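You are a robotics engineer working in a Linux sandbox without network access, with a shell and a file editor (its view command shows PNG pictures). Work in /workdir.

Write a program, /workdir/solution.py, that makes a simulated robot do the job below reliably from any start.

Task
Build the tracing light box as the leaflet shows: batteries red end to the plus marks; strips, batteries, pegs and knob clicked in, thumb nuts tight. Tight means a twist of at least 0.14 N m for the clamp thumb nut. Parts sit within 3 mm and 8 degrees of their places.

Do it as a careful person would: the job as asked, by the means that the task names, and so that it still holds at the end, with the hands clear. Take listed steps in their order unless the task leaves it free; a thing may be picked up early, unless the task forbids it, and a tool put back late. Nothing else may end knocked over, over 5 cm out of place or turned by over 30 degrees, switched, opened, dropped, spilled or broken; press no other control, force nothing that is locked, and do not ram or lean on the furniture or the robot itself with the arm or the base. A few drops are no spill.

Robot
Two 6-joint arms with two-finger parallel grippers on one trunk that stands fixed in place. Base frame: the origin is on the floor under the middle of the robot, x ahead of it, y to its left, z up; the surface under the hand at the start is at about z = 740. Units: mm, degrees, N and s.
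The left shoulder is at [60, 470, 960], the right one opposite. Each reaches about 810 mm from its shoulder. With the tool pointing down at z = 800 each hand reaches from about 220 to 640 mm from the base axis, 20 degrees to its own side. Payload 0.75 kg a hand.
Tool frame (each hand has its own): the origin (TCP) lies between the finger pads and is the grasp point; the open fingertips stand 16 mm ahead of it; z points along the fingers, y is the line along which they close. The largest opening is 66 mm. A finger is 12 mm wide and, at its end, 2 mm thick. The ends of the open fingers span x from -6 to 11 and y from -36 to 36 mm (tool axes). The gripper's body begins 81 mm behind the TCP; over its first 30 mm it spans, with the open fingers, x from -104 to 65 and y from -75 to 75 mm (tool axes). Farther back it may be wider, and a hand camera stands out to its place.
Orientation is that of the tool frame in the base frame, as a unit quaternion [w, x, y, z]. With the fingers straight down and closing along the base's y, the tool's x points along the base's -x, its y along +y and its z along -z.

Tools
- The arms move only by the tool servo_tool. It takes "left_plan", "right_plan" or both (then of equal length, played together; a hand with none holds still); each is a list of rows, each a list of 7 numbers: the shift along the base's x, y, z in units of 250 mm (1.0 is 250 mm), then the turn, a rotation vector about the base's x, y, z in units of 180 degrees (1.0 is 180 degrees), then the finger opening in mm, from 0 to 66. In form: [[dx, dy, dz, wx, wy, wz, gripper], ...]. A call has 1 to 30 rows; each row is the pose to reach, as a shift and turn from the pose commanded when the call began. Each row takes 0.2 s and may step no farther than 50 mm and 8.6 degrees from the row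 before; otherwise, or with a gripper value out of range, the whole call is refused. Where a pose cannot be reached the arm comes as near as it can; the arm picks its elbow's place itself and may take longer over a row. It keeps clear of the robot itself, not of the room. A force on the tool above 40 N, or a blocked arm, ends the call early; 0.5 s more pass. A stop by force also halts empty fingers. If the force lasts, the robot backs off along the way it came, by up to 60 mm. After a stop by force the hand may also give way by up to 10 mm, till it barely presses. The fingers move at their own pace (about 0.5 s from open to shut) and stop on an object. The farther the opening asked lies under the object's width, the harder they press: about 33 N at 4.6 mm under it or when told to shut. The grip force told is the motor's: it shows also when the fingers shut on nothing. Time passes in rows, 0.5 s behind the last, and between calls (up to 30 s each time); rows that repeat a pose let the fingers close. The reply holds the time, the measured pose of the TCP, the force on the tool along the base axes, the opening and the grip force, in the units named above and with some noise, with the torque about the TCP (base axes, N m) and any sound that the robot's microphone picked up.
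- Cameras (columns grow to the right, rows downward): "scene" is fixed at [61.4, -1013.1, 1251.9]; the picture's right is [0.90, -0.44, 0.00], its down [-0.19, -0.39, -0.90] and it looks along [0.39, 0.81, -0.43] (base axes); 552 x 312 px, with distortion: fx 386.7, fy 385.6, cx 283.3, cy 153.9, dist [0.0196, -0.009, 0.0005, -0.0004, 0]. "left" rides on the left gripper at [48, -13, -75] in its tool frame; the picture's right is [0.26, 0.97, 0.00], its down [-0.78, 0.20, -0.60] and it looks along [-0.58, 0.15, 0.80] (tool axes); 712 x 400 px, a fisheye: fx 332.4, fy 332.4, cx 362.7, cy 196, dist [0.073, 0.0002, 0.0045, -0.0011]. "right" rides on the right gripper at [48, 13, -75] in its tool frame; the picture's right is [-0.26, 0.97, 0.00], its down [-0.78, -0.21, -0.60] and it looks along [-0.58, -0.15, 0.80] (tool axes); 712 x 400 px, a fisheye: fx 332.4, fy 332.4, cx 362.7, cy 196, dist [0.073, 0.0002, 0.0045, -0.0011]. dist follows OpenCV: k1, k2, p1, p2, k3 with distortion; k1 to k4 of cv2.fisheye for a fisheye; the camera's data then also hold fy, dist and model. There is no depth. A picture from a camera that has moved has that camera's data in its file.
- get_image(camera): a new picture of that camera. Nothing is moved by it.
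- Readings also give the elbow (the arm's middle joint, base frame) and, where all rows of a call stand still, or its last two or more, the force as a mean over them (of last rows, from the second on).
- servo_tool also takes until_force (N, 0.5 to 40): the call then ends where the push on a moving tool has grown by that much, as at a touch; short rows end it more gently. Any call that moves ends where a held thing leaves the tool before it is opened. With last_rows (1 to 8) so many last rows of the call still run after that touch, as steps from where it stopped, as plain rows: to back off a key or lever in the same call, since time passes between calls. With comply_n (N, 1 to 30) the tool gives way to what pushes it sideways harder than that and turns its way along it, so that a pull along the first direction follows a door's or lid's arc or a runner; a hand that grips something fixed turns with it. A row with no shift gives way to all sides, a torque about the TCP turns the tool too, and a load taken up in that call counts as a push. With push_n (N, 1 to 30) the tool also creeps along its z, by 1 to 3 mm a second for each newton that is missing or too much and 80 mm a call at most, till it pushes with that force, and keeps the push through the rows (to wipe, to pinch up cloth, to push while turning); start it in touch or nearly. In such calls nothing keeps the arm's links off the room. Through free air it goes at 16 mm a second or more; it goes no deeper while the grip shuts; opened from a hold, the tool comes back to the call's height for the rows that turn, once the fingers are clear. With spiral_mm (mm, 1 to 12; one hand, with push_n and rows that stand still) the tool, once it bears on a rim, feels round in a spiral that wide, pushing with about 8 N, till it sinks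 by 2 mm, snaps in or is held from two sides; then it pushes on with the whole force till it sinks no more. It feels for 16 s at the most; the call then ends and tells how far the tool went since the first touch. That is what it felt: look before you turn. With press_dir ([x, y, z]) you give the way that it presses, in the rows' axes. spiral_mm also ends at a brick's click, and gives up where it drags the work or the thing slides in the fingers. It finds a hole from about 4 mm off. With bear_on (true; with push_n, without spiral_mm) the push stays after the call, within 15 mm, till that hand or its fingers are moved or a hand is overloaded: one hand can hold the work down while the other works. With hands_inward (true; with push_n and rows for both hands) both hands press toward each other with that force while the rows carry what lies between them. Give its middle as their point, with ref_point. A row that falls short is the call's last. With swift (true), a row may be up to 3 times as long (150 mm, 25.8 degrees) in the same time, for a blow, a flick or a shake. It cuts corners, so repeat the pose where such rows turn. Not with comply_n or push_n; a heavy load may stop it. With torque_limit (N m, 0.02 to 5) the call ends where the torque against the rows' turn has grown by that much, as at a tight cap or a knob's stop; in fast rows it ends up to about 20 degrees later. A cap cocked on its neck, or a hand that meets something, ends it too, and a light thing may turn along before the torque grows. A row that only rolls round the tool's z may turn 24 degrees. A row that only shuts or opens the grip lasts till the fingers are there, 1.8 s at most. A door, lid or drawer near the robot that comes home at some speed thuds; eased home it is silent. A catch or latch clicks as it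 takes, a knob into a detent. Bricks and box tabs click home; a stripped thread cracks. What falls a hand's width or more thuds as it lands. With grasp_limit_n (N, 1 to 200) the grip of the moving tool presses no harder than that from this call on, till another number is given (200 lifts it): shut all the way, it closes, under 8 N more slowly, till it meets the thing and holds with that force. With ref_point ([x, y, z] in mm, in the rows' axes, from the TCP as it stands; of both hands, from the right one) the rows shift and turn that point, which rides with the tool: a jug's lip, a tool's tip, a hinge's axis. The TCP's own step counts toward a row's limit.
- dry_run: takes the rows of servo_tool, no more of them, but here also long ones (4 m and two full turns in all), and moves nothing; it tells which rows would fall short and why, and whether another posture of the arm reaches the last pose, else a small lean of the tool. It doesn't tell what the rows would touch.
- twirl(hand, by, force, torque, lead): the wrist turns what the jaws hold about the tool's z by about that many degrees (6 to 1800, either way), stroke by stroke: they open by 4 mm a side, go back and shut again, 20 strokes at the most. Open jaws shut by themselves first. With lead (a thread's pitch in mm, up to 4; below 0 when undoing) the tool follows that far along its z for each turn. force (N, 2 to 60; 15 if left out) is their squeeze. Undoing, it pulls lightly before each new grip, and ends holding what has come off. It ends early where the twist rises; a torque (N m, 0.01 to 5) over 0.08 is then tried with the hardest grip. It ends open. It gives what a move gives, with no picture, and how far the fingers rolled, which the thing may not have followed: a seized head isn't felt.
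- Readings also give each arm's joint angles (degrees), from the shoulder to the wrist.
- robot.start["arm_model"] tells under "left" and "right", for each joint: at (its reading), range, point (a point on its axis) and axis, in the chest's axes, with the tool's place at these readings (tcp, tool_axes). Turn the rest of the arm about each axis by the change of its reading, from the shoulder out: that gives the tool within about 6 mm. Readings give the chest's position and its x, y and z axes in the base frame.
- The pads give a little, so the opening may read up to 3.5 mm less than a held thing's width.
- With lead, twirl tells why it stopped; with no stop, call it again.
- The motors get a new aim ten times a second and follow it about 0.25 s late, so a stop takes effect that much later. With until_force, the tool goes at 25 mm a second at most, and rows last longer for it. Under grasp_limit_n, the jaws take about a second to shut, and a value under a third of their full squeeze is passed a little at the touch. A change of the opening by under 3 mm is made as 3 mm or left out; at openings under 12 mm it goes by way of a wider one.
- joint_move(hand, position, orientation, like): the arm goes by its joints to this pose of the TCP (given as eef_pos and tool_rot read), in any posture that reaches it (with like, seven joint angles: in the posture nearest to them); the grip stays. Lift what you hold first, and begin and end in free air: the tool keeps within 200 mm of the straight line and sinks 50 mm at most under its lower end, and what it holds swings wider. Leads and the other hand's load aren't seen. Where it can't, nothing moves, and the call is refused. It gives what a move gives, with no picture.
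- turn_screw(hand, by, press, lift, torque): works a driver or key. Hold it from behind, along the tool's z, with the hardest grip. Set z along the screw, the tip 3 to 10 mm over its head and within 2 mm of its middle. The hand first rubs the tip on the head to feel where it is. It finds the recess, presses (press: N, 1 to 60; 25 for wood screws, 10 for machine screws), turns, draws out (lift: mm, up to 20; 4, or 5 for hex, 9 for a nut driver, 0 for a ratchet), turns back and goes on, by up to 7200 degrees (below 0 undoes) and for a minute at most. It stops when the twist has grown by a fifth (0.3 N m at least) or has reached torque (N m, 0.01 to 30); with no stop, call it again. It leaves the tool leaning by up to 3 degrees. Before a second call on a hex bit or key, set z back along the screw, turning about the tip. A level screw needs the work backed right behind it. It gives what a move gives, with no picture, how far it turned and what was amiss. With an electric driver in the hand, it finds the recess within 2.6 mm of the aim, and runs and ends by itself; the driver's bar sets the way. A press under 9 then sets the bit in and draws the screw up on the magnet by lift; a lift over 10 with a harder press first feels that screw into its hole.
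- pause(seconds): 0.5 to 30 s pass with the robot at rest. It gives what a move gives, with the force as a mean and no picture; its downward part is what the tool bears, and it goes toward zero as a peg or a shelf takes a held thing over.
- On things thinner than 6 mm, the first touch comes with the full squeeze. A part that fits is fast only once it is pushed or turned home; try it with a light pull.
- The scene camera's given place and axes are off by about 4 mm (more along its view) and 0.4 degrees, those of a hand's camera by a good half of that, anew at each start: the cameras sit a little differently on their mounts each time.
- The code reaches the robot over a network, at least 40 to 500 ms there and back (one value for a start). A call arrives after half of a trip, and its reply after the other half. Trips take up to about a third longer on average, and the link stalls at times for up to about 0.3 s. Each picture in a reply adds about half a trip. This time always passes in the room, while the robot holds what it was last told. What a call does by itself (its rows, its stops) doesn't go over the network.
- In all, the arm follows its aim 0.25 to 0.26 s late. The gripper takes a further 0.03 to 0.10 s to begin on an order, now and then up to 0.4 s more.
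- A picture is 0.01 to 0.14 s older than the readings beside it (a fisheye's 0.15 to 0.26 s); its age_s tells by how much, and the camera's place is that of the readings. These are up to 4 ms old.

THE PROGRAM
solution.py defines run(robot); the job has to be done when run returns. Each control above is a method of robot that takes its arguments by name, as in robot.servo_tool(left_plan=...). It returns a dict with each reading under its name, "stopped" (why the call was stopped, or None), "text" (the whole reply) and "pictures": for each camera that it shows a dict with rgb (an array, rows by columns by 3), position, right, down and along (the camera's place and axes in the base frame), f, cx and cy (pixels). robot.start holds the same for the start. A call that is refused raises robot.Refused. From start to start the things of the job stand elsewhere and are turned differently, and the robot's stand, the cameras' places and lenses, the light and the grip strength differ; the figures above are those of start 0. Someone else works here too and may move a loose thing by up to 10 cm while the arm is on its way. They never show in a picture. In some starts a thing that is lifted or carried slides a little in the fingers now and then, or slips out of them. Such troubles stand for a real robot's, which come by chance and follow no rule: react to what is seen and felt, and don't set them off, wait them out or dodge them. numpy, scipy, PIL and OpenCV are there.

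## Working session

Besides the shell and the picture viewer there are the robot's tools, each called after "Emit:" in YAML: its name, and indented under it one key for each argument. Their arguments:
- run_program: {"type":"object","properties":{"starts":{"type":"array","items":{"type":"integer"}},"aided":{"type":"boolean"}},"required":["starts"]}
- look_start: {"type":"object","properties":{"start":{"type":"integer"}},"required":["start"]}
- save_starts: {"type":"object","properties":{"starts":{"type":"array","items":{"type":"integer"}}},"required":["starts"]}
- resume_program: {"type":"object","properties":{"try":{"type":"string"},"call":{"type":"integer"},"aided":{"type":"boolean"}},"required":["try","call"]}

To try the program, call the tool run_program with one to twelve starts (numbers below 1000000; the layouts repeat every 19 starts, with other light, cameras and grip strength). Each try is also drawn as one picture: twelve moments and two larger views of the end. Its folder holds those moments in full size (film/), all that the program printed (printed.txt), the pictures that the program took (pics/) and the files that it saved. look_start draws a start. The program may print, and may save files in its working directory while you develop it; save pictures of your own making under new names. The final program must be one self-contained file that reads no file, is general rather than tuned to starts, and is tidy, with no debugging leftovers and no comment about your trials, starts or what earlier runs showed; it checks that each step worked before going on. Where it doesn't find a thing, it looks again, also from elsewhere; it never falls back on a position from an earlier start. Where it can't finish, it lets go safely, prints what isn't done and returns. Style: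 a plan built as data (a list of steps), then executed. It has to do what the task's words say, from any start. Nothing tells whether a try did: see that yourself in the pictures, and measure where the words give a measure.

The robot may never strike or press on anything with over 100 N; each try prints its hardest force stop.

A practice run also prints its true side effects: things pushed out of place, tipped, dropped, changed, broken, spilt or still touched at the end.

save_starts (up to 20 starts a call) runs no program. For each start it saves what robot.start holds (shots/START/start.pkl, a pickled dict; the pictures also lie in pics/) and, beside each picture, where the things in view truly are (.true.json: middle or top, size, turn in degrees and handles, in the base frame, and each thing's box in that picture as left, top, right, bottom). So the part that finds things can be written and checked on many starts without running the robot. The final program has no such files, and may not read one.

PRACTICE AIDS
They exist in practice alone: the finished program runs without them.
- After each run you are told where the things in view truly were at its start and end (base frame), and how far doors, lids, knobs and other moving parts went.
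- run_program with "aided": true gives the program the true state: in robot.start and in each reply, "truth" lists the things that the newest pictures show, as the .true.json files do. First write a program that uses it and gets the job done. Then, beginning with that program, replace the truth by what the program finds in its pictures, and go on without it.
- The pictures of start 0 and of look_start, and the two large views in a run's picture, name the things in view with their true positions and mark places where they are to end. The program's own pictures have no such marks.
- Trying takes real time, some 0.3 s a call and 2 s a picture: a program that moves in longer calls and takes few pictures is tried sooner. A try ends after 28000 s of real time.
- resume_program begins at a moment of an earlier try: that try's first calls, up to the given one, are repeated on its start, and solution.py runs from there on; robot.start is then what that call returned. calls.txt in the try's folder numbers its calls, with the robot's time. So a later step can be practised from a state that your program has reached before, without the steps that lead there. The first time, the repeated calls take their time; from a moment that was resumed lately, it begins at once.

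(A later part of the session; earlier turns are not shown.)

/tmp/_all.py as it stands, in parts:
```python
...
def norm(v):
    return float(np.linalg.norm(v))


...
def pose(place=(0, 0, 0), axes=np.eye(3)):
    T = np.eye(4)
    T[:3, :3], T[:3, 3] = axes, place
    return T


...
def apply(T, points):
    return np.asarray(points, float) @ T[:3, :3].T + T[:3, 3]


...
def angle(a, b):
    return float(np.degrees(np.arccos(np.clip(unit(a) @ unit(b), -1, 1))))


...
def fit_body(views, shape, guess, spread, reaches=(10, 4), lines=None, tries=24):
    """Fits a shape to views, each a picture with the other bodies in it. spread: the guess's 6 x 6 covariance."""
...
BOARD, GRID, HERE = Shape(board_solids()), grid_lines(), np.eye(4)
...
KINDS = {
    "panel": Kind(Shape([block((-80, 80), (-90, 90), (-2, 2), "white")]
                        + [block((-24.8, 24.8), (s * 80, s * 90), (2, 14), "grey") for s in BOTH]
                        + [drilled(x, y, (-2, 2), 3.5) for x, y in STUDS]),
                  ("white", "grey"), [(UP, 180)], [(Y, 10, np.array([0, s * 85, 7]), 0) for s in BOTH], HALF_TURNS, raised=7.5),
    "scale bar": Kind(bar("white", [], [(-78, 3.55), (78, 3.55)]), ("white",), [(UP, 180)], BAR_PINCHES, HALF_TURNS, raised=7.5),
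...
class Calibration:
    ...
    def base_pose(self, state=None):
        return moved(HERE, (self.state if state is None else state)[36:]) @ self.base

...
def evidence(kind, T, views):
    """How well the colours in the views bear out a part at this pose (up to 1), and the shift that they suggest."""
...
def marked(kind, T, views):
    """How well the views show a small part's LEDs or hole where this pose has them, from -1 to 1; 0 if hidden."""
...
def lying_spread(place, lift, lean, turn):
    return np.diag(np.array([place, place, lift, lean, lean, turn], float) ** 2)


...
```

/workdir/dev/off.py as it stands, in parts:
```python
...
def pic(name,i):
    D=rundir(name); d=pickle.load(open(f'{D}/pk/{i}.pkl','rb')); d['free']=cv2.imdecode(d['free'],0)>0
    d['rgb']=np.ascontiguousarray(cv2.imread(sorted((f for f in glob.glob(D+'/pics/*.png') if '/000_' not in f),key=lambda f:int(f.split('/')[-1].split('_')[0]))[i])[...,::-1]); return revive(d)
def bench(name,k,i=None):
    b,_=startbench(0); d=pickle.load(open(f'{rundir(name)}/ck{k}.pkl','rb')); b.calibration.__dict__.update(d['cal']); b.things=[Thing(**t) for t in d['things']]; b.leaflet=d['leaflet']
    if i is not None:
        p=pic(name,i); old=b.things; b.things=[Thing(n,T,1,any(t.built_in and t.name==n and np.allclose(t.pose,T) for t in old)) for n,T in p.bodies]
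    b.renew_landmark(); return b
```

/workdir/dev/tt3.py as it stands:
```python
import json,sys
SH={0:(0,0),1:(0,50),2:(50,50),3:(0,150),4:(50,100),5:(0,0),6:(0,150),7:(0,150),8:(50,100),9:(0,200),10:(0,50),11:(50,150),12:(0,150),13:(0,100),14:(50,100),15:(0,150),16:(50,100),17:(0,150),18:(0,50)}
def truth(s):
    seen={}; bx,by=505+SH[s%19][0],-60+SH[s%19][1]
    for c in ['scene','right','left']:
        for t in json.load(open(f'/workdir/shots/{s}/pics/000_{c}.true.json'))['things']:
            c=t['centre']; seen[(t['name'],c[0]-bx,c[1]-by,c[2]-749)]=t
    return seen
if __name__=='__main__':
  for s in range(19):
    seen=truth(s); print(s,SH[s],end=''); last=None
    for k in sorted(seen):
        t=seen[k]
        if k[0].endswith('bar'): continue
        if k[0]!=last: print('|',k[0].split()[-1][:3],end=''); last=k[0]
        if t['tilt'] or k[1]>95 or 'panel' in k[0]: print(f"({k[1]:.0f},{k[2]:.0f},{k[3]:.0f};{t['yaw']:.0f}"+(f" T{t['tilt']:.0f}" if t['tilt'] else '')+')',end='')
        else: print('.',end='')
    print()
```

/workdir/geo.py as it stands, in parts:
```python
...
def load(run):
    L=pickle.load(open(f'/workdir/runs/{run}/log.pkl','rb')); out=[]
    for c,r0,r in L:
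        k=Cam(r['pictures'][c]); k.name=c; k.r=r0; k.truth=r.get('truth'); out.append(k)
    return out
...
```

```bash
cd /workdir; ./lg 022_26 10 | cut -c1-200 | head -80; cat dev/off.py; cat dev/trace.py
```

```text
804#351 ===== 10 click in LED strip 5
804#351 move strip [-182.4 -27.4 10.2] t94 w0.73 left c10.3 tilt4/52 w13 j26/26 tip[-25. 0.5 0. ] LAY[-160. -153.] lean38
810#353 refit strip [-182. -25.3 6.5] t91 w0.87 p77 m0.61
816#355 refit strip [-181.8 -26.7 5.5] t92 w0.78 p78 m0.63
825#358 refit strip [-181.3 -27. 3.1] t89 w0.85 p79 m0.73
837#361 refit strip [-181.1 -27. 2.8] t177 w0.72 p80 m0.63
837#361 move strip [-181.1 -27. 2.8] t177 w0.72 None
837#361 move flat peg [-157.9 18.1 4. ] t90 w1.05 left c29.4 tilt15/15 w18.0 j25/31 tip[0.5 0. -0.1] LAY[-128. -121.] lean0
850#364 refit flat peg [-157.9 17.9 3.5] t90 w1.29 p81 m0.67
855#366 miss [-0.2 -0.4 0.6]
864#370 held 0.47 [-0.1 0.1 0.6 0. 2.5 -0. ] p82 m0.64 o 16.8
874#376 refit flat peg [-127.2 -121.5 3.4] t91 w1.32 p83 m0.63
874#376 move strip [-181.1 -27. 2.8] t177 w0.72 None
874#376 move round peg [-208.7 -66.9 5.8] t90 w1.27 left c28.2 tilt5/5 w12 j25/25 tip[0. -2.5 0.2] LAY[-160. -97.] lean0
879#378 refit round peg [-209.9 -70.1 5.4] t92 w1.30 p84 m0.60
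884#380 miss [0.1 0.2 0.4]
891#384 held 0.41 [-0.1 0.1 1.2 -0. 3.1 -0.1] p85 m0.67 o 10.4
901#390 refit round peg [-162. -96.5 5.4] t91 w1.29 p86 m0.64
901#390 move strip [-181.1 -27. 2.8] t177 w0.72 None
901#390 move round peg [-162. -96.5 5.4] t91 w1.29 right c27.6 tilt1/0 w12 j25/25 tip[0. 2.5 0. ] LAY[-160. -97.] lean0
915#393 refit round peg [-162.2 -96. 5.2] t92 w1.34 p87 m0.67
920#395 miss [-0.6 0.2 0.6]
928#399 held 0.65 [-0.9 -0.3 0.7 0. 2.1 0.1] p88 m0.70 o 10.5
938#405 refit round peg [-159.3 -99.6 5.7] t92 w1.36 p89 m0.71
938#405 move strip [-181.1 -27. 2.8] t177 w0.72 None
938#405 move round peg [-159.3 -99.6 5.7] t92 w1.36 right c27.5 tilt2/0 w12 j25/25 tip[0. 2.5 0. ] LAY[-160. -97.] lean0
941#407 refit round peg [-159.2 -99.5 5.5] t93 w1.34 p90 m0.71
946#409 miss [0.2 -0.2 0.4]
952#413 held 0.69 [-1.6 -0.3 2.9 0. 3.1 0.6] SLID p91 m0.71 o 10.4
962#419 refit round peg [-160.4 -98.7 5.6] t92 w1.34 p92 m0.71
962#419 move strip [-181.1 -27. 2.8] t177 w0.72 None
962#419 move round peg [-160.4 -98.7 5.6] t92 w1.34 right c27.5 tilt2/0 w12 j25/25 tip[0. 2.5 0. ] LAY[-160. -97.] lean0
966#421 refit round peg [-160.5 -98.7 5.4] t93 w1.36 p93 m0.72
971#423 miss [0.3 0.3 0.2]
976#427 held 0.69 [-2.7 -0.4 2.7 0. 2.7 0.5] SLID p94 m0.71 o 10.4
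987#433 refit round peg [-165.8 -96.3 5.5] t92 w1.33 p95 m0.70
987#433 move strip [-181.1 -27. 2.8] t177 w0.72 None
987#433 move round peg [-165.8 -96.3 5.5] t92 w1.33 right c27.5 tilt2/0 w12 j25/25 tip[0. 2.5 0. ] LAY[-160. -97.] lean0
990#435 refit round peg [-165.7 -96.3 5.2] t93 w1.34 p96 m0.70
996#437 miss [-0. -1.2 0.1]
1001#441 held 0.62 [-0.9 -0.1 1.1 0. 3. 0.1] p97 m0.71 o 10.4
1012#447 refit round peg [-161.2 -98. 5.5] t92 w1.33 p98 m0.69
1012#447 move strip [-181.1 -27. 2.8] t177 w0.72 None
1012#447 move round peg [-161.2 -98. 5.5] t92 w1.33 right c27.5 tilt2/0 w12 j25/25 tip[0. 2.5 0. ] LAY[-160. -97.] lean0
1015#449 refit round peg [-161.2 -98.1 5.4] t93 w1.36 p99 m0.70
1020#451 miss [1.1 1. 0.4]
1026#455 held 0.63 [-0.6 -0.2 1. 0. 2.4 -0. ] p100 m0.72 o 10.4
1036#461 refit round peg [-160.6 -98. 5.6] t92 w1.33 p101 m0.72
1036#461 move strip [-181.1 -27. 2.8] t177 w0.72 None
1036#461 move round peg [-160.6 -98. 5.6] t92 w1.33 right c27.5 tilt2/0 w12 j25/25 tip[0. 2.5 0. ] LAY[-160. -97.] lean0
1040#463 refit round peg [-160.5 -97.9 5.3] t93 w1.34 p102 m0.71
1045#465 miss [-0.9 -0.2 -0.5]
1050#469 held 0.61 [-0.9 -0.1 1.1 0. 2.3 0.1] p103 m0.71 o 10.5
1061#475 refit round peg [-160.5 -97. 5.6] t92 w1.35 p104 m0.71
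1061#475 TROUBLE the strip cannot be taken
1072#478 refit strip [-181.1 -27. 2.8] t177 w0.46 p105 m0.70
1072#478 relocate strip [-183.5 33.9 14.7] t90 w1.20 p105 m0.70 True
1072#478 move strip [-183.5 33.9 14.7] t90 w1.20 left c35.1 tilt10/10 w13 j26/26 tip[24.6 -2.5 0. ] LAY[-152. -177.] lean0
1077#480 refit strip [-183.4 29.6 14.4] t92 w0.76 p106 m0.59
1084#482 refit strip [-181.1 27.4 2.9] t90 w0.90 p107 m0.66
1093#485 refit strip [-181.1 27.4 2.9] t90 w0.70 p108 m0.73
1093#485 relocate strip [-58.7 43.2 31.1] t87 w0.76 p108 m0.73 True
1107#488 refit strip [-58.7 43.2 31.1] t87 w0.37 p109 m0.70
1107#488 relocate strip [-2.3 14.3 14.1] t88 w1.14 p109 m0.70 True
1107#488 move strip [-2.3 14.3 14.1] t88 w1.14 None
1107#488 TROUBLE the strip cannot be taken
1117#491 refit strip [-3. 14.1 13.6] t89 w0.81 p110 m0.73
1122#493 refit strip [-2.9 12.7 10.3] t92 w0.87 p111 m0.68
1131#496 refit strip [-3. 12.7 10.1] t93 w0.95 p112 m0.66
1143#499 refit strip [-3.5 16.1 7. ] t93 w0.88 p113 m0.64
1143#499 move strip [-3.5 16.1 7. ] t93 w0.88 None
1143#499 TROUBLE the strip cannot be taken
1153#502 refit strip [-2.2 12.8 4.8] t89 w0.98 p114 m0.75
1158#504 refit strip [-2. 13.4 6.4] t87 w0.98 p115 m0.67
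1167#507 refit strip [-2.1 13.4 6.2] t86 w1.00 p116 m0.66
1167#507 move strip [-2.1 13.4 6.2] t86 w1.00 None
1167#507 TROUBLE the strip cannot be taken
1172#509 refit strip [-2.1 13.4 6.2] t86 w0.53 p117 m0.71
1172#509 relocate strip [-0.5 -46.1 12.5] t92 w0.99 p117 m0.71 True
1179#511 refit strip [1.8 -44.7 10.8] t94 w0.86 p118 m0.63
from lib import *
from types import SimpleNamespace as NS
import glob,os
def trace(*a): pass
import lib; lib.trace=trace
def startbench(s):
    r=pickle.load(open(f'/workdir/shots/{s}/start.pkl','rb')); b=Builder(NS(start=r)); return b,b.find_board()
def rundir(name): return glob.glob(f'/workdir/runs/{name.replace("_","*_start")}')[0]
def pic(name,i):
    D=rundir(name); d=pickle.load(open(f'{D}/pk/{i}.pkl','rb')); d['free']=cv2.imdecode(d['free'],0)>0
    d['rgb']=np.ascontiguousarray(cv2.imread(sorted((f for f in glob.glob(D+'/pics/*.png') if '/000_' not in f),key=lambda f:int(f.split('/')[-1].split('_')[0]))[i])[...,::-1]); return revive(d)
def bench(name,k,i=None):
    b,_=startbench(0); d=pickle.load(open(f'{rundir(name)}/ck{k}.pkl','rb')); b.calibration.__dict__.update(d['cal']); b.things=[Thing(**t) for t in d['things']]; b.leaflet=d['leaflet']
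    if i is not None:
        p=pic(name,i); old=b.things; b.things=[Thing(n,T,1,any(t.built_in and t.name==n and np.allclose(t.pose,T) for t in old)) for n,T in p.bodies]
    b.renew_landmark(); return b
import pickle,os,glob,time as _time,traceback
np.set_printoptions(precision=1,suppress=True,linewidth=200)
PICS=[]; LOG=open('log.txt','w',buffering=1); STATE={}
def said(r): return ' '.join(l for l in r['text'].split('\n') if l and not l.startswith(('left_','right_','chest','time','truth','left joints allow','right joints allow','stops so far')))[:170]
class Rec:
    def __init__(s,robot,offset=0): s.r=robot; s.start=robot.start; s.Refused=robot.Refused; s.n=offset; s.t=robot.start['time']
    def __getattr__(s,n):
        f=getattr(s.r,n)
        def g(**k):
            try: r=f(**k)
            except s.Refused as e: log('REFUSED',n,str(e)[:150]); raise
            s.n+=1; s.t=r.get('time',s.t)
            if n!='get_image' and said(r) or 'heard' in r['text']: log('  >',said(r))
            return r
        return g
def log(*a): r=STATE['robot']; print(f'{r.t:.0f}#{r.n}',*a,file=LOG)
def lie(t): return f'{t.name} {t.pose[:3,3]} t{angle(t.pose[:3,2],Z):.0f} w{t.worth:.2f}'
def note(p,name,T,text): p.held=(name,T); p.note=text; return f'p{PICS.index(p) if p in PICS else -1} m{p.match:.2f}'
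def trace(what,*a):
    if what in('refit','relocate'): log(what,lie(a[0]),note(a[1],a[0].name,a[0].pose,f'{what} {a[0].worth:.2f}'),*a[2:])
    elif what=='held':
        arm,fit,p,slid=a; g=gap(arm.hold,inv(p.pose@inv(arm.calibration.mount(arm.side)))@fit.pose); log('held %.2f'%fit.match,g,'SLID'*slid,note(p,arm.held.name,fit.pose,'held %.2f'%fit.match),'o',arm.opening)
    elif what=='move':
        t,m=a; log('move',lie(t),None if m is None else f'{m.arm.side} c{m.cost:.1f} tilt{tilt_of(m.start@m.grip):.0f}/{tilt_of(m.end@m.grip):.0f} w{m.width} j{m.jaws[0]:.0f}/{m.jaws[1]:.0f} tip{apply(m.grip,TIP)}'+('' if m.lying is None else f' LAY{m.lying[:2,3]} lean{askew(t.kind,m.end):.0f}'))
    elif what in('feel','push','slide'): log(what,'%.0f'%a[2],-a[0].miss(a[1]),'F%.0f'%a[0].wrench[2*(what!='slide')],a[0].opening)
    elif what=='inspect': log(what,np.array(a[2]),'w%.2f f%.2f'%(a[0].worth,a[3]),note(a[1],a[0].name,a[0].pose,'insp %.2f'%a[0].worth))
    elif what=='nut': log(what,a[0].pose[:3,3],'w%.2f f%.2f'%(a[0].worth,a[2]),note(a[1],'nut',a[0].pose,'nut'))
    elif what=='stroke':
        if a[1]: log('held back')
    elif what=='astray': log(what,np.array(a[0]))
    elif what=='stock': log(what,'missing',a[0].missing(),'weak',[lie(t) for t in a[0].things if t.worth<.95 and not t.built_in])
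    else: log(what,*a)
def keep(b,k):
    pickle.dump(dict(cal=b.calibration.__dict__,things=[t.__dict__ for t in b.things],duds=[t.__dict__ for t in b.duds],leaflet=b.leaflet,home=b.home,n=b.robot.n,arms={s:dict(command=a.command,jaws=a.jaws,anchored=a.anchored) for s,a in b.arms.items()}),open(f'ck{k}.pkl','wb'))
def restore(b,f):
    d=pickle.load(open(f,'rb')); b.calibration.__dict__.update(d['cal']); b.things=[Thing(**t) for t in d['things']]; b.duds=[Thing(**t) for t in d['duds']]; b.leaflet=d['leaflet']; b.home=d['home']; b.robot.n=d['n']
    for s,a in b.arms.items(): a.__dict__.update(d['arms'][s])
    b.renew_landmark()
_look=Bench.look
def _l(s,arm):
    p=_look(s,arm)
    for q in filter(None,PICS[-45:-30]): q.paints=None
    PICS.append(p); p.time=s.robot.t; p.call=s.robot.n; p.bodies=[(t.name,t.pose) for t in s.things]
    if p.match<.3: log('NOREG p%d %.2f'%(len(PICS)-1,p.match))
    return p
Bench.look=_l
def dump(b):
    os.makedirs('pk',exist_ok=True)
    for i,p in enumerate(PICS):
        if p is not None:
            d=dict(p.__dict__); d['image']=d['paints']=None; d['free']=cv2.imencode('.png',d['free'].astype(np.uint8))[1]; d['rgb']=None; pickle.dump(d,open(f'pk/{i}.pkl','wb')); PICS[i]=None
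def run(robot):
    robot=STATE['robot']=Rec(robot); b=Builder(robot); first=0; out=[]
    if RESUME: first=RESUME[1]; restore(b,glob.glob(f'/workdir/runs/{RESUME[0]}/ck{first}.pkl')[0])
    try:
        for k,step in list(enumerate(PLAN))[first:LAST]:
            keep(b,k); log('=====',k,step.title); t0=robot.t; trouble=carry_out(b,step); dump(b)
            if trouble: print('FAILED',k,step.title,trouble); break
        else: print('done')
    except Exception: log(traceback.format_exc()); print('CRASH',traceback.format_exc()[-300:])
    finally: dump(b)
```

```bash
cd /workdir; ./lg 022_26 0 1 | cut -c1-250 | grep -v "^.*slide" | head -30; ./py dev/pv.py f 022_26 77 105; cat dev/pv.py; ls runs/022_start26 | head -50
```

```text
0#0 ===== 0 find the box and the parts
48#24 stock missing [] weak ['strip [-182.4 -27.4 10.2] t94 w0.73']
48#24 ===== 1 draw the board within easy reach
102#45 board [469.4 91.3 748.9] -1.9020492003271519
145#66 stock missing [] weak ['strip [-182.4 -27.4 10.2] t94 w0.73']
# pv.py mode RUN i... : mode f = full pictures with all bodies, c = close-ups
from off import *
from zoom import *
import sys
mode=sys.argv[1]; ims=[]; todo=[]
for a in sys.argv[2:]:
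    if '_' in a: name=a
    elif '-' in a: lo,hi=map(int,a.split('-')); todo+=[(name,i) for i in range(lo,hi+1)]
    else: todo.append((name,int(a)))
for name,i in todo:
    p=pic(name,i); n,T=getattr(p,'held',(None,None)); own=[(KINDS[n].shape,T)] if n else []
    if mode=='f':
        im=wire(p,own+[(KINDS[m].shape,U) for m,U in p.bodies if not n or m!=n or norm(U[:3,3]-T[:3,3])>25]+[(Shape(BOARD.solids[4:14]),HERE)],1); k=1 if len(todo)<5 else .72; im=cv2.resize(im,None,fx=k,fy=k,interpolation=cv2.INTER_AREA)
    elif n: im=zoom(p,T[:3,3],max(56,2.4*KINDS[n].shape.size),200 if len(todo)>12 else 260,ticks=False,bodies=own)
    else: continue
    cv2.putText(im,f'{name} p{i} {getattr(p,"note","")}',(3,im.shape[0]-6),0,.4,(0,255,255),1); ims.append(im)
tile(ims,min(len(ims),(2 if len(todo)<5 else 3) if mode=='f' else 8 if len(todo)>12 else 6))
calls.txt
ck0.pkl
ck1.pkl
ck10.pkl
ck2.pkl
ck3.pkl
ck4.pkl
ck5.pkl
ck6.pkl
ck7.pkl
ck8.pkl
ck9.pkl
film
film.png
log.txt
pics
pk
printed.txt
solution.py
```

View /workdir/v/a.png

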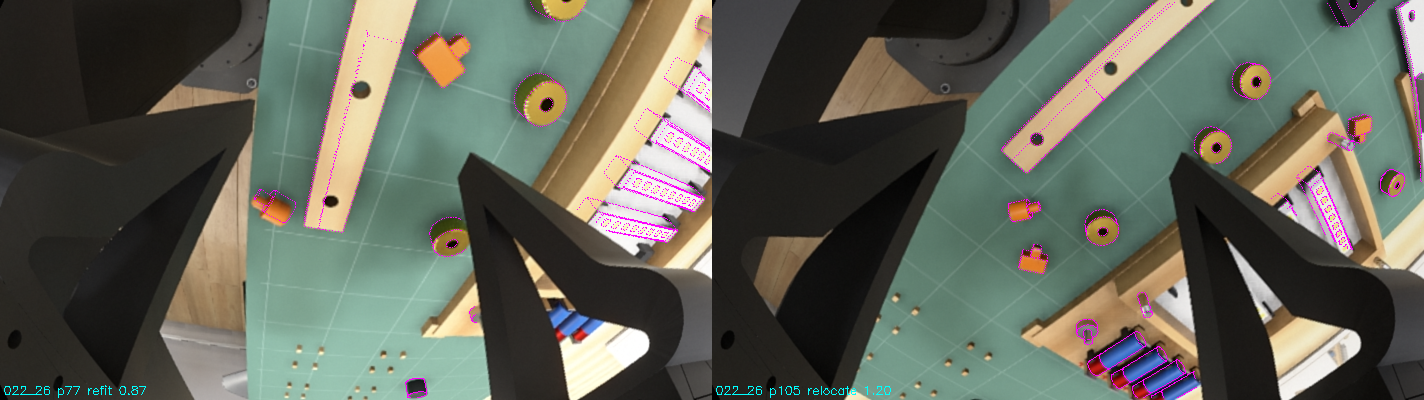

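```bash
cd /workdir; ./py dev/pv.py f 022_26 6 7 8 9 16 17; ls dev; python - <<'E'
import json,glob
for f in glob.glob('/workdir/shots/7/pics/*scene*.true.json'):
    for t in json.load(open(f)):
        if 'strip' in str(t.get('name')): print(t)
E
```

```text
an1.py
an2.py
an3.py
close.py
col.py
dimfit.py
e1.py
e10.py
e11.py
e12.py
e2.py
e3.py
e4.py
e5.py
e6.py
e7.py
e8.py
e9.py
ed.py
harness.py
id1.py
off.py
parts0.py
pv.py
sheet.py
sum.py
t_det.py
t_find.py
t_plan.py
t_reach.py
t_reach2.py
trace.py
tt3.py
z1.py
z2.pyTraceback (most recent call last):
  File "<stdin>", line 4, in <module>
AttributeError: 'str' object has no attribute 'get'
```

View /workdir/v/a.png

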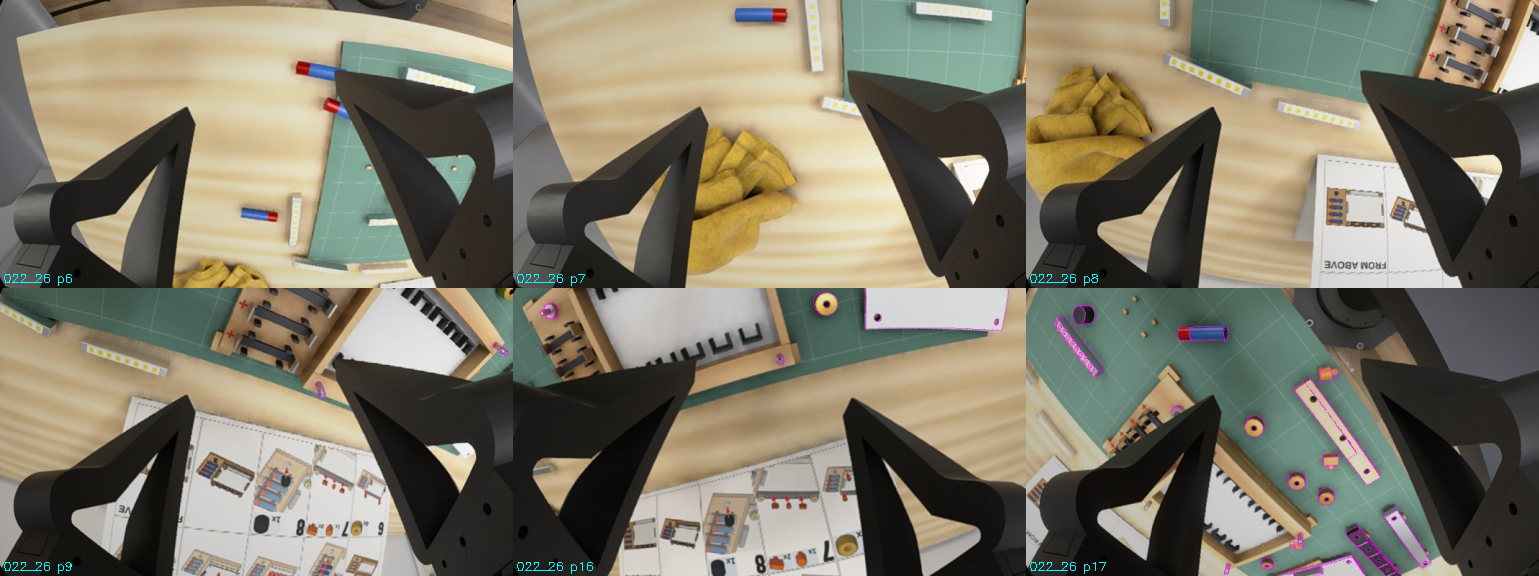

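```bash
cd /workdir; ./lg 022_19 9 | cut -c1-170 | head -42; cat > /tmp/t1.py <<'E'
from off import *
np.set_printoptions(precision=1,suppress=True,linewidth=200)
for k in (1,2,10):
    b=bench('022_26',k); print(k,[(t.pose[:3,3].round(),round(angle(t.pose[:3,2],Z)),round(t.worth,2)) for t in b.things if t.name=='strip'])
print(apply(b.calibration.base_pose(),(516,-349,745)))
E
./py /tmp/t1.py; cat py; cat dev/t_det.py | head -60
```

```text
419#216 ===== 9 click in LED strip 4
419#216 move strip [-89.9 -465.2 -2.3] t1 w1.37 right c4.6 tilt15/15 w12 j25/25 tip[19.4 0. -2.4]
425#218 refit strip [-89.9 -465.2 -2.3] t1 w-0.20 p51 m0.78
425#218 relocate strip [-106.7 -543.7 -2.5] t2 w0.97 p51 m0.78 True
434#221 refit strip [-107.1 -541.5 -1.8] t4 w1.13 p52 m0.58
434#221 move strip [-107.1 -541.5 -1.8] t4 w1.13 right c4.3 tilt14/15 w12 j25/25 tip[19.4 0. -2.4]
442#224 NOREG p53 0.00
442#224 refit strip [-106.9 -542.1 -2.1] t1 w1.05 p53 m0.00
446#226 miss [-0.2 -1.1 0.7]
457#231 held 0.37 [-5.6 0.8 -3.3 0.7 1.9 -1.1] SLID p54 m0.60 o 10.9
467#234 feel 1 [-1.2 0. 5.3] F-0 10.9
475#236 feel 2 [-0.5 1.6 5.4] F1 10.9
482#238 feel 3 [0.4 2.3 5.3] F2 10.9
482#239 held 0.46 [-1. -0.1 -6.2 0.2 -9.7 1.2] SLID p55 m0.56 o 10.9
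482#239 astray [1.8 20.3 10.2]
484#241 held 0.41 [-0.3 -0.1 0.2 0.2 -0.2 -0.6] p56 m0.58 o 10.9
484#241 TROUBLE the strip has slid too far in the fingers
486#243 held 0.40 [-1.1 0.1 1.2 -0.1 -0.7 0. ] p57 m0.62 o 10.9
505#252 refit strip [36.3 -386.7 12.8] t14 w1.33 p58 m0.66
505#252 move strip [36.3 -386.7 12.8] t14 w1.33 right c4.0 tilt16/25 w12 j25/19 tip[-1.1 0. -2.3]
508#254 refit strip [35. -387. 8.7] t3 w1.19 p59 m0.79
508#254 move strip [35. -387. 8.7] t3 w1.19 right c3.9 tilt12/15 w12 j25/25 tip[-19.4 0. -2.4]
510#256 refit strip [33.2 -389.3 11.3] t6 w1.16 p60 m0.71
514#258 miss [0.8 0.3 0.7]
523#262 held 0.32 [0.1 0.6 -0.9 0.1 -3.1 -0.3] p61 m0.60 o 10.9
528#264 feel 0 [-1.2 2.8 5.5] F0 10.9
535#266 feel 1 [-1. 2.4 5.1] F3 10.9
543#268 feel 2 [0.3 2.8 5.3] F2 10.9
550#270 feel 3 [-0.3 3.2 5.3] F4 10.9
550#271 held 0.34 [-0.6 0.1 -5.3 -0. -10.3 1.2] SLID p62 m0.52 o 10.9
550#271 astray [2.7 19.8 10.8]
553#273 held 0.33 [-0.2 0. 0.2 -0. -0.1 0. ] p63 m0.54 o 10.9
553#273 TROUBLE a place is out of reach
555#275 held 0.30 [-0.2 -0. 0.3 0. 0. -0.9] p64 m0.61 o 10.9
571#284 refit strip [68.1 -250. 14.4] t10 w1.14 p65 m0.68
571#284 move strip [68.1 -250. 14.4] t10 w1.14 right c4.6 tilt13/20 w12 j25/19 tip[0.9 0. -2.3]
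574#286 refit strip [67.7 -249.4 8.8] t3 w1.04 p66 m0.70
574#286 move strip [67.7 -249.4 8.8] t3 w1.04 right c4.1 tilt18/20 w12 j25/25 tip[-0.9 0. -2.3]
576#288 refit strip [65.6 -250.9 11.1] t5 w1.10 p67 m0.69
581#290 miss [-0.5 0.1 -1.1]
588#294 held 0.25 [0.5 0.5 0.2 0.2 -5.6 -0.1] p68 m0.57 o 10.9
598#297 feel 1 [-1.1 2.1 7.1] F1 10.9
1 [(array([-197., -294.,    7.]), 1, np.float64(1.53)), (array([  -3., -291.,    7.]), 1, np.float64(1.42)), (array([  11., -439.,   -2.]), 1, np.float64(1.37)), (array([ 129., -264.,   -2.]), 2, np.float64(1.29)), (array([-182.,  -27.,   10.]), 94, np.float64(0.73))]
2 [(array([-197., -294.,    7.]), 1, np.float64(1.53)), (array([  -3., -291.,    7.]), 1, np.float64(1.42)), (array([-182.,  -27.,   10.]), 94, np.float64(0.73)), (array([ 173., -262.,   -2.]), 2, np.float64(1.33)), (array([ 125., -390.,   -3.]), 89, np.float64(1.12))]
10 [(array([ 0.,  0., 17.]), 0, np.float64(1.23)), (array([ 0., 29., 17.]), 0, np.float64(1.32)), (array([-182.,  -27.,   10.]), 94, np.float64(0.73)), (array([  0., -29.,  17.]), 0, np.float64(1.25)), (array([ 0., 58., 17.]), 0, np.float64(1.32))]
[  61.  -437.8   -3.6]
#!/bin/sh
PYTHONPATH=$PYTHONPATH:/workdir:/workdir/dev exec python "$@"
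from off import *
from zoom import zoom
from tt3 import truth
import sys
ims=[]
for name in sys.argv[1:]:
    ps,base=survey(name); s=int(name.split('start')[1]); tr=truth(s%19); t0=time.time()
    bodies=[(BOARD,HERE)]; H=height_map(bodies); Lf=find_leaflet(ps); allowed=np.ones(H.shape,bool)
    if Lf is not None:
        d=(MAP-Lf[:2,3])@rot(Z,heading(Lf[:3,0]))[:2,:2]; allowed=~((d[...,0]>-4)&(np.abs(d[...,1])<212+.5*d[...,0])); print(name,'leaflet',Lf[:3,3],round(heading(Lf[:3,0])),'%.1fs'%(time.time()-t0))
    for w in ({'panel':1},{'scale bar':1},{'peg bar':1},{'battery':4},{'strip':5},{'nut':4},{'flat peg':2,'round peg':1},{'knob':1}):
        t0=time.time(); f=search(w,ps,bodies,H,allowed); out=f'{list(w)[0][:5]} {time.time()-t0:.1f}s'
        for t in f:
            bodies.append((t.shape,t.pose)); c=t.pose[:3,3]
            d=min([np.array(kk[1:])-c for kk in tr if t.name in kk[0]] or [np.zeros(3)],key=norm)
            out+=f' | {t.worth:.2f} e{norm(d):.0f} t{angle(t.pose[:3,2],Z):.0f}'+(f' {c.round().astype(int)}' if norm(d)>7 else '')
            if 'peg' in t.name[-3:] or t.name=='knob' or norm(d)>7 or t.worth<.9:
                v=best_views(ps,c,t.shape.size,[])[0][0]; ims.append(zoom(v,c,t.shape.size*2.6,130,bodies=[(t.shape,t.pose)],ticks=False))
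        print(out+(' MISSING' if len(f)<sum(w.values()) else ''))
tile(ims,10)
```

```bash
cd /workdir; python build.py 99 >/dev/null; cat build.py; cat dev/lib.py 2>/dev/null | head -5; ls; cat > /tmp/t1.py <<'E'
from off import *
np.set_printoptions(precision=2,suppress=True,linewidth=200)
k=KINDS['strip']
for i in (51,52,53,54,55,58,59,60,61,62,66,67,68):
    p=pic('022_19',i); n,T=p.held; views=[(p,[(BOARD,HERE)]+[(KINDS[m].shape,U) for m,U in p.bodies if m!=n or norm(U[:3,3]-T[:3,3])>25 and abs(U[0,3])<1])]
    out=[]
    for s in (-30,-20,-10,0,10,20,30):
        G=T@pose(s*X); f=fit_body(views,k.shape,G,lying_spread(1.5,1.5,2,2),(8,3),None,10)
        out.append('%d:%.2f/%.2f/%.1f'%(s,evidence(k,f.pose,views)[0],f.match,marked(k,f.pose,views)))
    print(i,p.note,*out)
E
time ./py /tmp/t1.py; ./py dev/pv.py f 022_19 52 53 54 60 61 68
```

```text
import glob,sys,re
def source(strip=False):
    s='\n\n'.join(open(f).read().rstrip()+'\n' for f in sorted(glob.glob('/workdir/src/*.py')))
    return re.sub(r'(?m)^ *trace\(.*\n','',s) if strip else s
if __name__=='__main__':
    # build.py final | build.py LAST [RUN STEP]
    a=sys.argv[1:]
    if a[0]=='final': s=source(True)
    else:
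        s=source()+f'\n\nLAST={a[0]}\nRESUME={(a[1],int(a[2])) if len(a)>2 else None}\n'+open('/workdir/dev/trace.py').read()
        if len(a)>2:
            import pickle; print('resume at call',pickle.load(open(f'/workdir/runs/{a[1]}/ck{a[2]}.pkl','rb'))['n'])
    open('/workdir/solution.py','w').write(s)
    compile(s,'solution.py','exec')
C0.pkl
P.json
__pycache__
boxfit.py
build.py
dev
ex.py
fing.py
geo.py
grid.py
kin0.py
kinfit.py
lg
lib.py
mont.py
o1.py
pics
poses.pkl
py
runs
shots
solution.py
src
start0
t1.py
t2.py
tt.py
tt2.py
v
zoom.py
51 relocate 0.97 -30:0.82/0.47/-0.4 -20:0.84/0.47/0.8 -10:0.74/0.34/0.5 0:0.57/0.32/0.9 10:0.47/0.22/0.3 20:0.36/0.19/-0.3 30:0.27/0.14/-0.3
52 refit 1.13 -30:0.68/0.60/1.0 -20:0.82/0.67/1.0 -10:0.71/0.59/1.0 0:0.66/0.52/1.0 10:0.62/0.46/1.0 20:0.55/0.39/1.0 30:0.50/0.31/-0.7
53 refit 1.05 -30:0.69/0.50/1.0 -20:0.80/0.58/1.0 -10:0.65/0.48/1.0 0:0.55/0.41/1.0 10:0.46/0.37/1.0 20:0.46/0.34/1.0 30:0.42/0.32/1.0
54 held 0.37 -30:0.79/0.42/1.0 -20:0.74/0.49/1.0 -10:0.75/0.49/1.0 0:0.62/0.37/1.0 10:0.43/0.30/1.0 20:0.31/0.24/1.0 30:0.23/0.21/1.0
55 held 0.46 -30:0.83/0.38/1.0 -20:0.75/0.44/1.0 -10:0.67/0.49/1.0 0:0.55/0.47/1.0 10:0.41/0.40/1.0 20:0.39/0.38/1.0 30:0.35/0.32/1.0
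58 refit 1.33 -30:0.76/0.51/1.0 -20:0.89/0.62/1.0 -10:0.84/0.55/1.0 0:0.75/0.50/1.0 10:0.67/0.46/1.0 20:0.57/0.38/1.0 30:0.47/0.30/-0.7
59 refit 1.19 -30:0.74/0.48/1.0 -20:0.87/0.67/1.0 -10:0.71/0.57/1.0 0:0.65/0.43/1.0 10:0.63/0.42/1.0 20:0.59/0.38/1.0 30:0.57/0.36/1.0
60 refit 1.16 -30:0.85/0.54/1.0 -20:0.93/0.60/1.0 -10:0.75/0.54/1.0 0:0.59/0.42/1.0 10:0.51/0.38/1.0 20:0.48/0.37/1.0 30:0.45/0.34/1.0
61 held 0.32 -30:0.30/0.23/-1.0 -20:0.33/0.24/1.0 -10:0.43/0.30/1.0 0:0.55/0.33/1.0 10:0.69/0.39/1.0 20:0.75/0.52/1.0 30:0.76/0.51/1.0
62 held 0.34 -30:0.26/0.29/-0.7 -20:0.30/0.30/1.0 -10:0.35/0.32/1.0 0:0.45/0.36/1.0 10:0.57/0.38/1.0 20:0.66/0.49/1.0 30:0.75/0.46/1.0
66 refit 1.04 -30:0.46/0.28/-0.8 -20:0.50/0.33/1.0 -10:0.53/0.41/1.0 0:0.54/0.45/1.0 10:0.59/0.49/1.0 20:0.71/0.57/1.0 30:0.84/0.64/1.0
67 refit 1.10 -30:0.45/0.30/1.0 -20:0.49/0.35/1.0 -10:0.55/0.43/1.0 0:0.54/0.44/1.0 10:0.58/0.46/1.0 20:0.64/0.48/1.0 30:0.81/0.51/1.0
68 held 0.25 -30:0.58/0.47/1.0 -20:0.54/0.43/1.0 -10:0.55/0.33/1.0 0:0.49/0.30/1.0 10:0.48/0.27/1.0 20:0.46/0.23/1.0 30:0.42/0.19/-1.0
real	0m2.343s
user	0m3.791s
sys	0m0.104s
```

View /workdir/v/a.png

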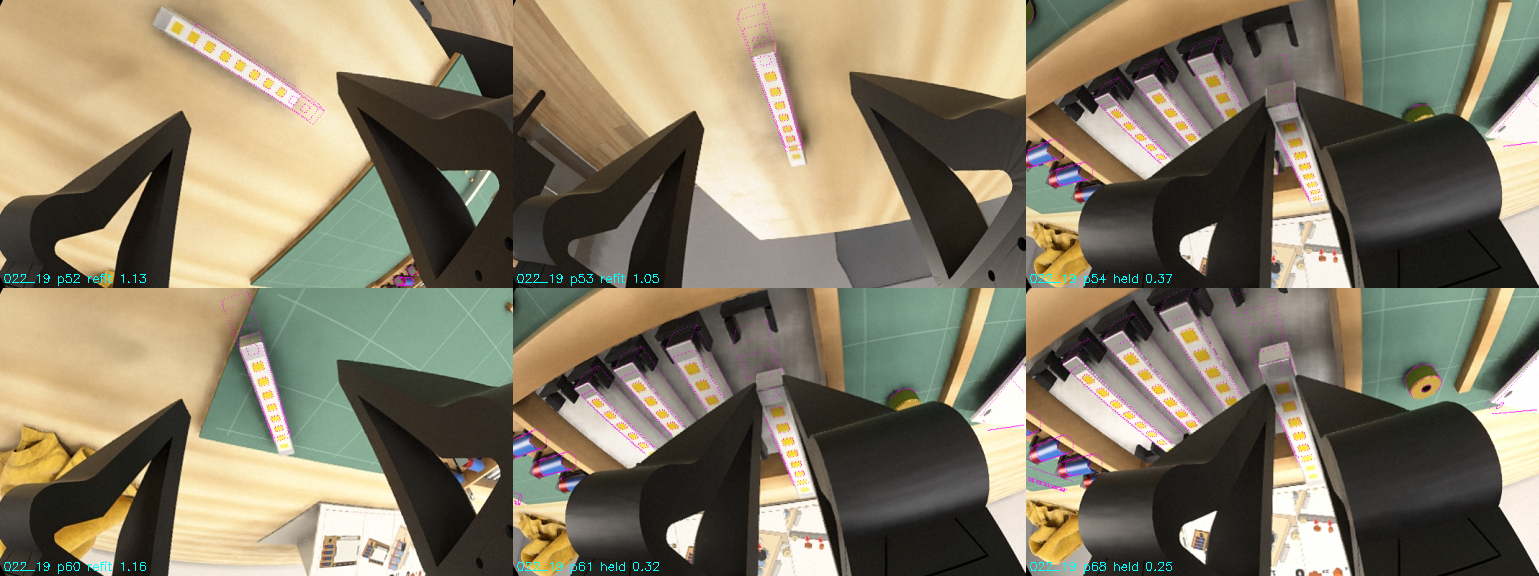

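```bash
cd /workdir; ./lg 022_19 9 | cut -c1-150 | sed -n 43,62p; echo; ./lg 022_29 14 | cut -c1-160 | grep -v "#[0-9]* nut" | head -40;  ./lg 022_29 15 | cut -c1-160 | head -40
```

```text
606#299 feel 2 [1.5 2.8 7.1] F0 10.9
614#301 feel 3 [-0.1 1.4 6.4] F2 10.9
614#302 held 0.30 [-0.5 -0. -2.2 1. -11.7 -0.2] SLID p69 m0.55 o 10.9
614#302 astray [1.2 19.3 12. ]
616#304 held 0.29 [0. 0.1 -0.1 0. 0. -0. ] p70 m0.53 o 10.9
616#304 TROUBLE a place is out of reach
618#306 held 0.28 [-0.2 -0.1 0.4 -0. -0.3 -0.5] p71 m0.63 o 10.9
634#315 refit strip [72.5 -248.6 10.8] t9 w0.87 p72 m0.68
639#317 refit strip [71.9 -248.2 13. ] t10 w0.94 p73 m0.58
647#320 refit strip [72. -248.1 12.2] t10 w0.94 p74 m0.75
658#323 refit strip [72. -247.9 12.3] t10 w0.94 p75 m0.60
658#323 move strip [72. -247.9 12.3] t10 w0.94 right c3.8 tilt15/25 w12 j25/19 tip[1.1 0. -2.3]
667#326 refit strip [69.9 -248. 15.8] t12 w0.79 p76 m0.74
672#328 refit strip [71.9 -248.3 12.8] t10 w0.85 p77 m0.60
681#331 refit strip [72. -248.1 12.5] t10 w0.87 p78 m0.75
692#334 refit strip [72. -248.1 12.4] t10 w0.90 p79 m0.59
705#338 miss [0.8 -0.1 -0.4]
712#342 held 0.16 [-0.6 -0.1 0. -0.1 1.1 -0.5] p80 m0.57 o 10.9
722#345 feel 1 [-0.1 1.1 5.4] F-1 10.9
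730#347 feel 2 [-1.1 0.4 2. ] F-0 10.9

898#388 ===== 14 screw on thumb nut 1
898#388 move nut [-127.9 -29.9 6. ] t0 w1.48 right c0.8 tilt15/15 w20.6 j34/34 tip[0. -1. -2.4]
902#390 refit nut [-127.6 -29.5 5.4] t2 w1.50 p92 m0.58
908#392 miss [1. 0.1 0.6]
915#396 held 0.54 [-1. -0.1 0.4 0. -2.5 -0. ] p93 m0.61 o 18.7
926#399 feel 1 [0.3 0.8 3.9] F3 18.5
926#400 held 0.59 [0.1 -0.1 -0.1 -0. -1.8 0. ] p94 m0.64 o 18.5
926#400 first turn 84
934#403 TROUBLE a place is out of reach
936#405 TROUBLE a place is out of reach
939#407 TROUBLE a place is out of reach
942#409 TROUBLE a place is out of reach
944#411 TROUBLE a place is out of reach
949#413 refit nut [69.3 -77.6 52.1] t2 w1.43 p95 m0.64
949#413 strokes right 20 108.0 -30.0
1075#445 > stopped in row 11 (right hand): the torque grew by the amount asked; the commanded pose is now the measured one
1086#450 held back
1089#451 > stopped in row 5 (right hand): the torque grew by the amount asked; the commanded pose is now the measured one
1096#455 held back
1105#460 ===== 15 screw on thumb nut 2
1105#460 move nut [-148. 55.1 6.1] t1 w1.43 left c1.9 tilt19/20 w20.6 j34/34 tip[0. -1.4 -2.3]
1117#463 refit nut [-147.8 54.7 5.3] t1 w1.54 p113 m0.55
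1124#466 miss [-0.1 0. -0.1]
1131#470 held 0.56 [-0.4 0.2 0.3 -0.1 -1.4 0.1] p114 m0.58 o 18.7
1142#473 feel 1 [0.7 0.6 4.1] F-3 18.7
1142#474 held 0.62 [0.9 -0.1 -1.8 0. 3.2 -0. ] p115 m0.57 o 18.7
1142#474 first turn 56
1156#481 inspect [1.4 6.6 1.3] w1.51 f0.56 p116 m0.51
1156#481 strokes left 30 12.0 -90.0
1163#483 nut [70. 78.6 53.2] w1.57 f0.61 p117 m0.72
1173#486 nut [69.8 78.6 53.1] w1.54 f0.59 p118 m0.69
1180#488 nut [69.8 78.6 52.8] w1.56 f0.60 p119 m0.69
1187#490 nut [69.8 78.6 52.7] w1.55 f0.60 p120 m0.68
1194#492 nut [69.9 78.5 52.3] w1.55 f0.60 p121 m0.68
1201#494 nut [69.8 78.6 52.2] w1.55 f0.61 p122 m0.68
1208#496 nut [70. 78.5 51.8] w1.56 f0.61 p123 m0.69
1215#498 nut [69.8 78.6 51.6] w1.55 f0.59 p124 m0.70
1221#500 nut [69.8 78.6 51.3] w1.55 f0.58 p125 m0.68
1228#502 nut [69.8 78.5 51.1] w1.55 f0.60 p126 m0.69
1235#504 nut [69.8 78.6 50.9] w1.57 f0.63 p127 m0.69
1242#506 nut [69.7 78.6 50.7] w1.56 f0.61 p128 m0.69
1248#508 nut [69.8 78.6 50.3] w1.54 f0.57 p129 m0.69
1255#510 nut [69.8 78.6 50. ] w1.55 f0.60 p130 m0.68
1261#512 nut [69.7 78.6 49.8] w1.54 f0.60 p131 m0.68
1268#514 nut [69.8 78.6 49.4] w1.57 f0.63 p132 m0.68
1275#516 nut [69.9 78.5 49. ] w1.56 f0.61 p133 m0.65
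1282#518 nut [69.8 78.7 48.8] w1.55 f0.60 p134 m0.67
1289#520 nut [69.8 78.6 48.6] w1.55 f0.60 p135 m0.68
1296#522 nut [69.8 78.6 48.3] w1.55 f0.60 p136 m0.68
1302#524 nut [69.8 78.6 48.1] w1.54 f0.59 p137 m0.68
1309#526 nut [69.8 78.7 47.9] w1.55 f0.60 p138 m0.67
1314#527 > stopped in row 9 (left hand): the torque grew by the amount asked; the commanded pose is now the measured one
1323#531 nut [69.7 78.6 47.8] w1.51 f0.55 p139 m0.67
1323#531 held back
1326#532 > stopped in row 4 (left hand): the torque grew by the amount asked; the commanded pose is now the measured one
1331#536 nut [69.9 78.4 47.7] w1.54 f0.60 p140 m0.65
1331#536 held back
```

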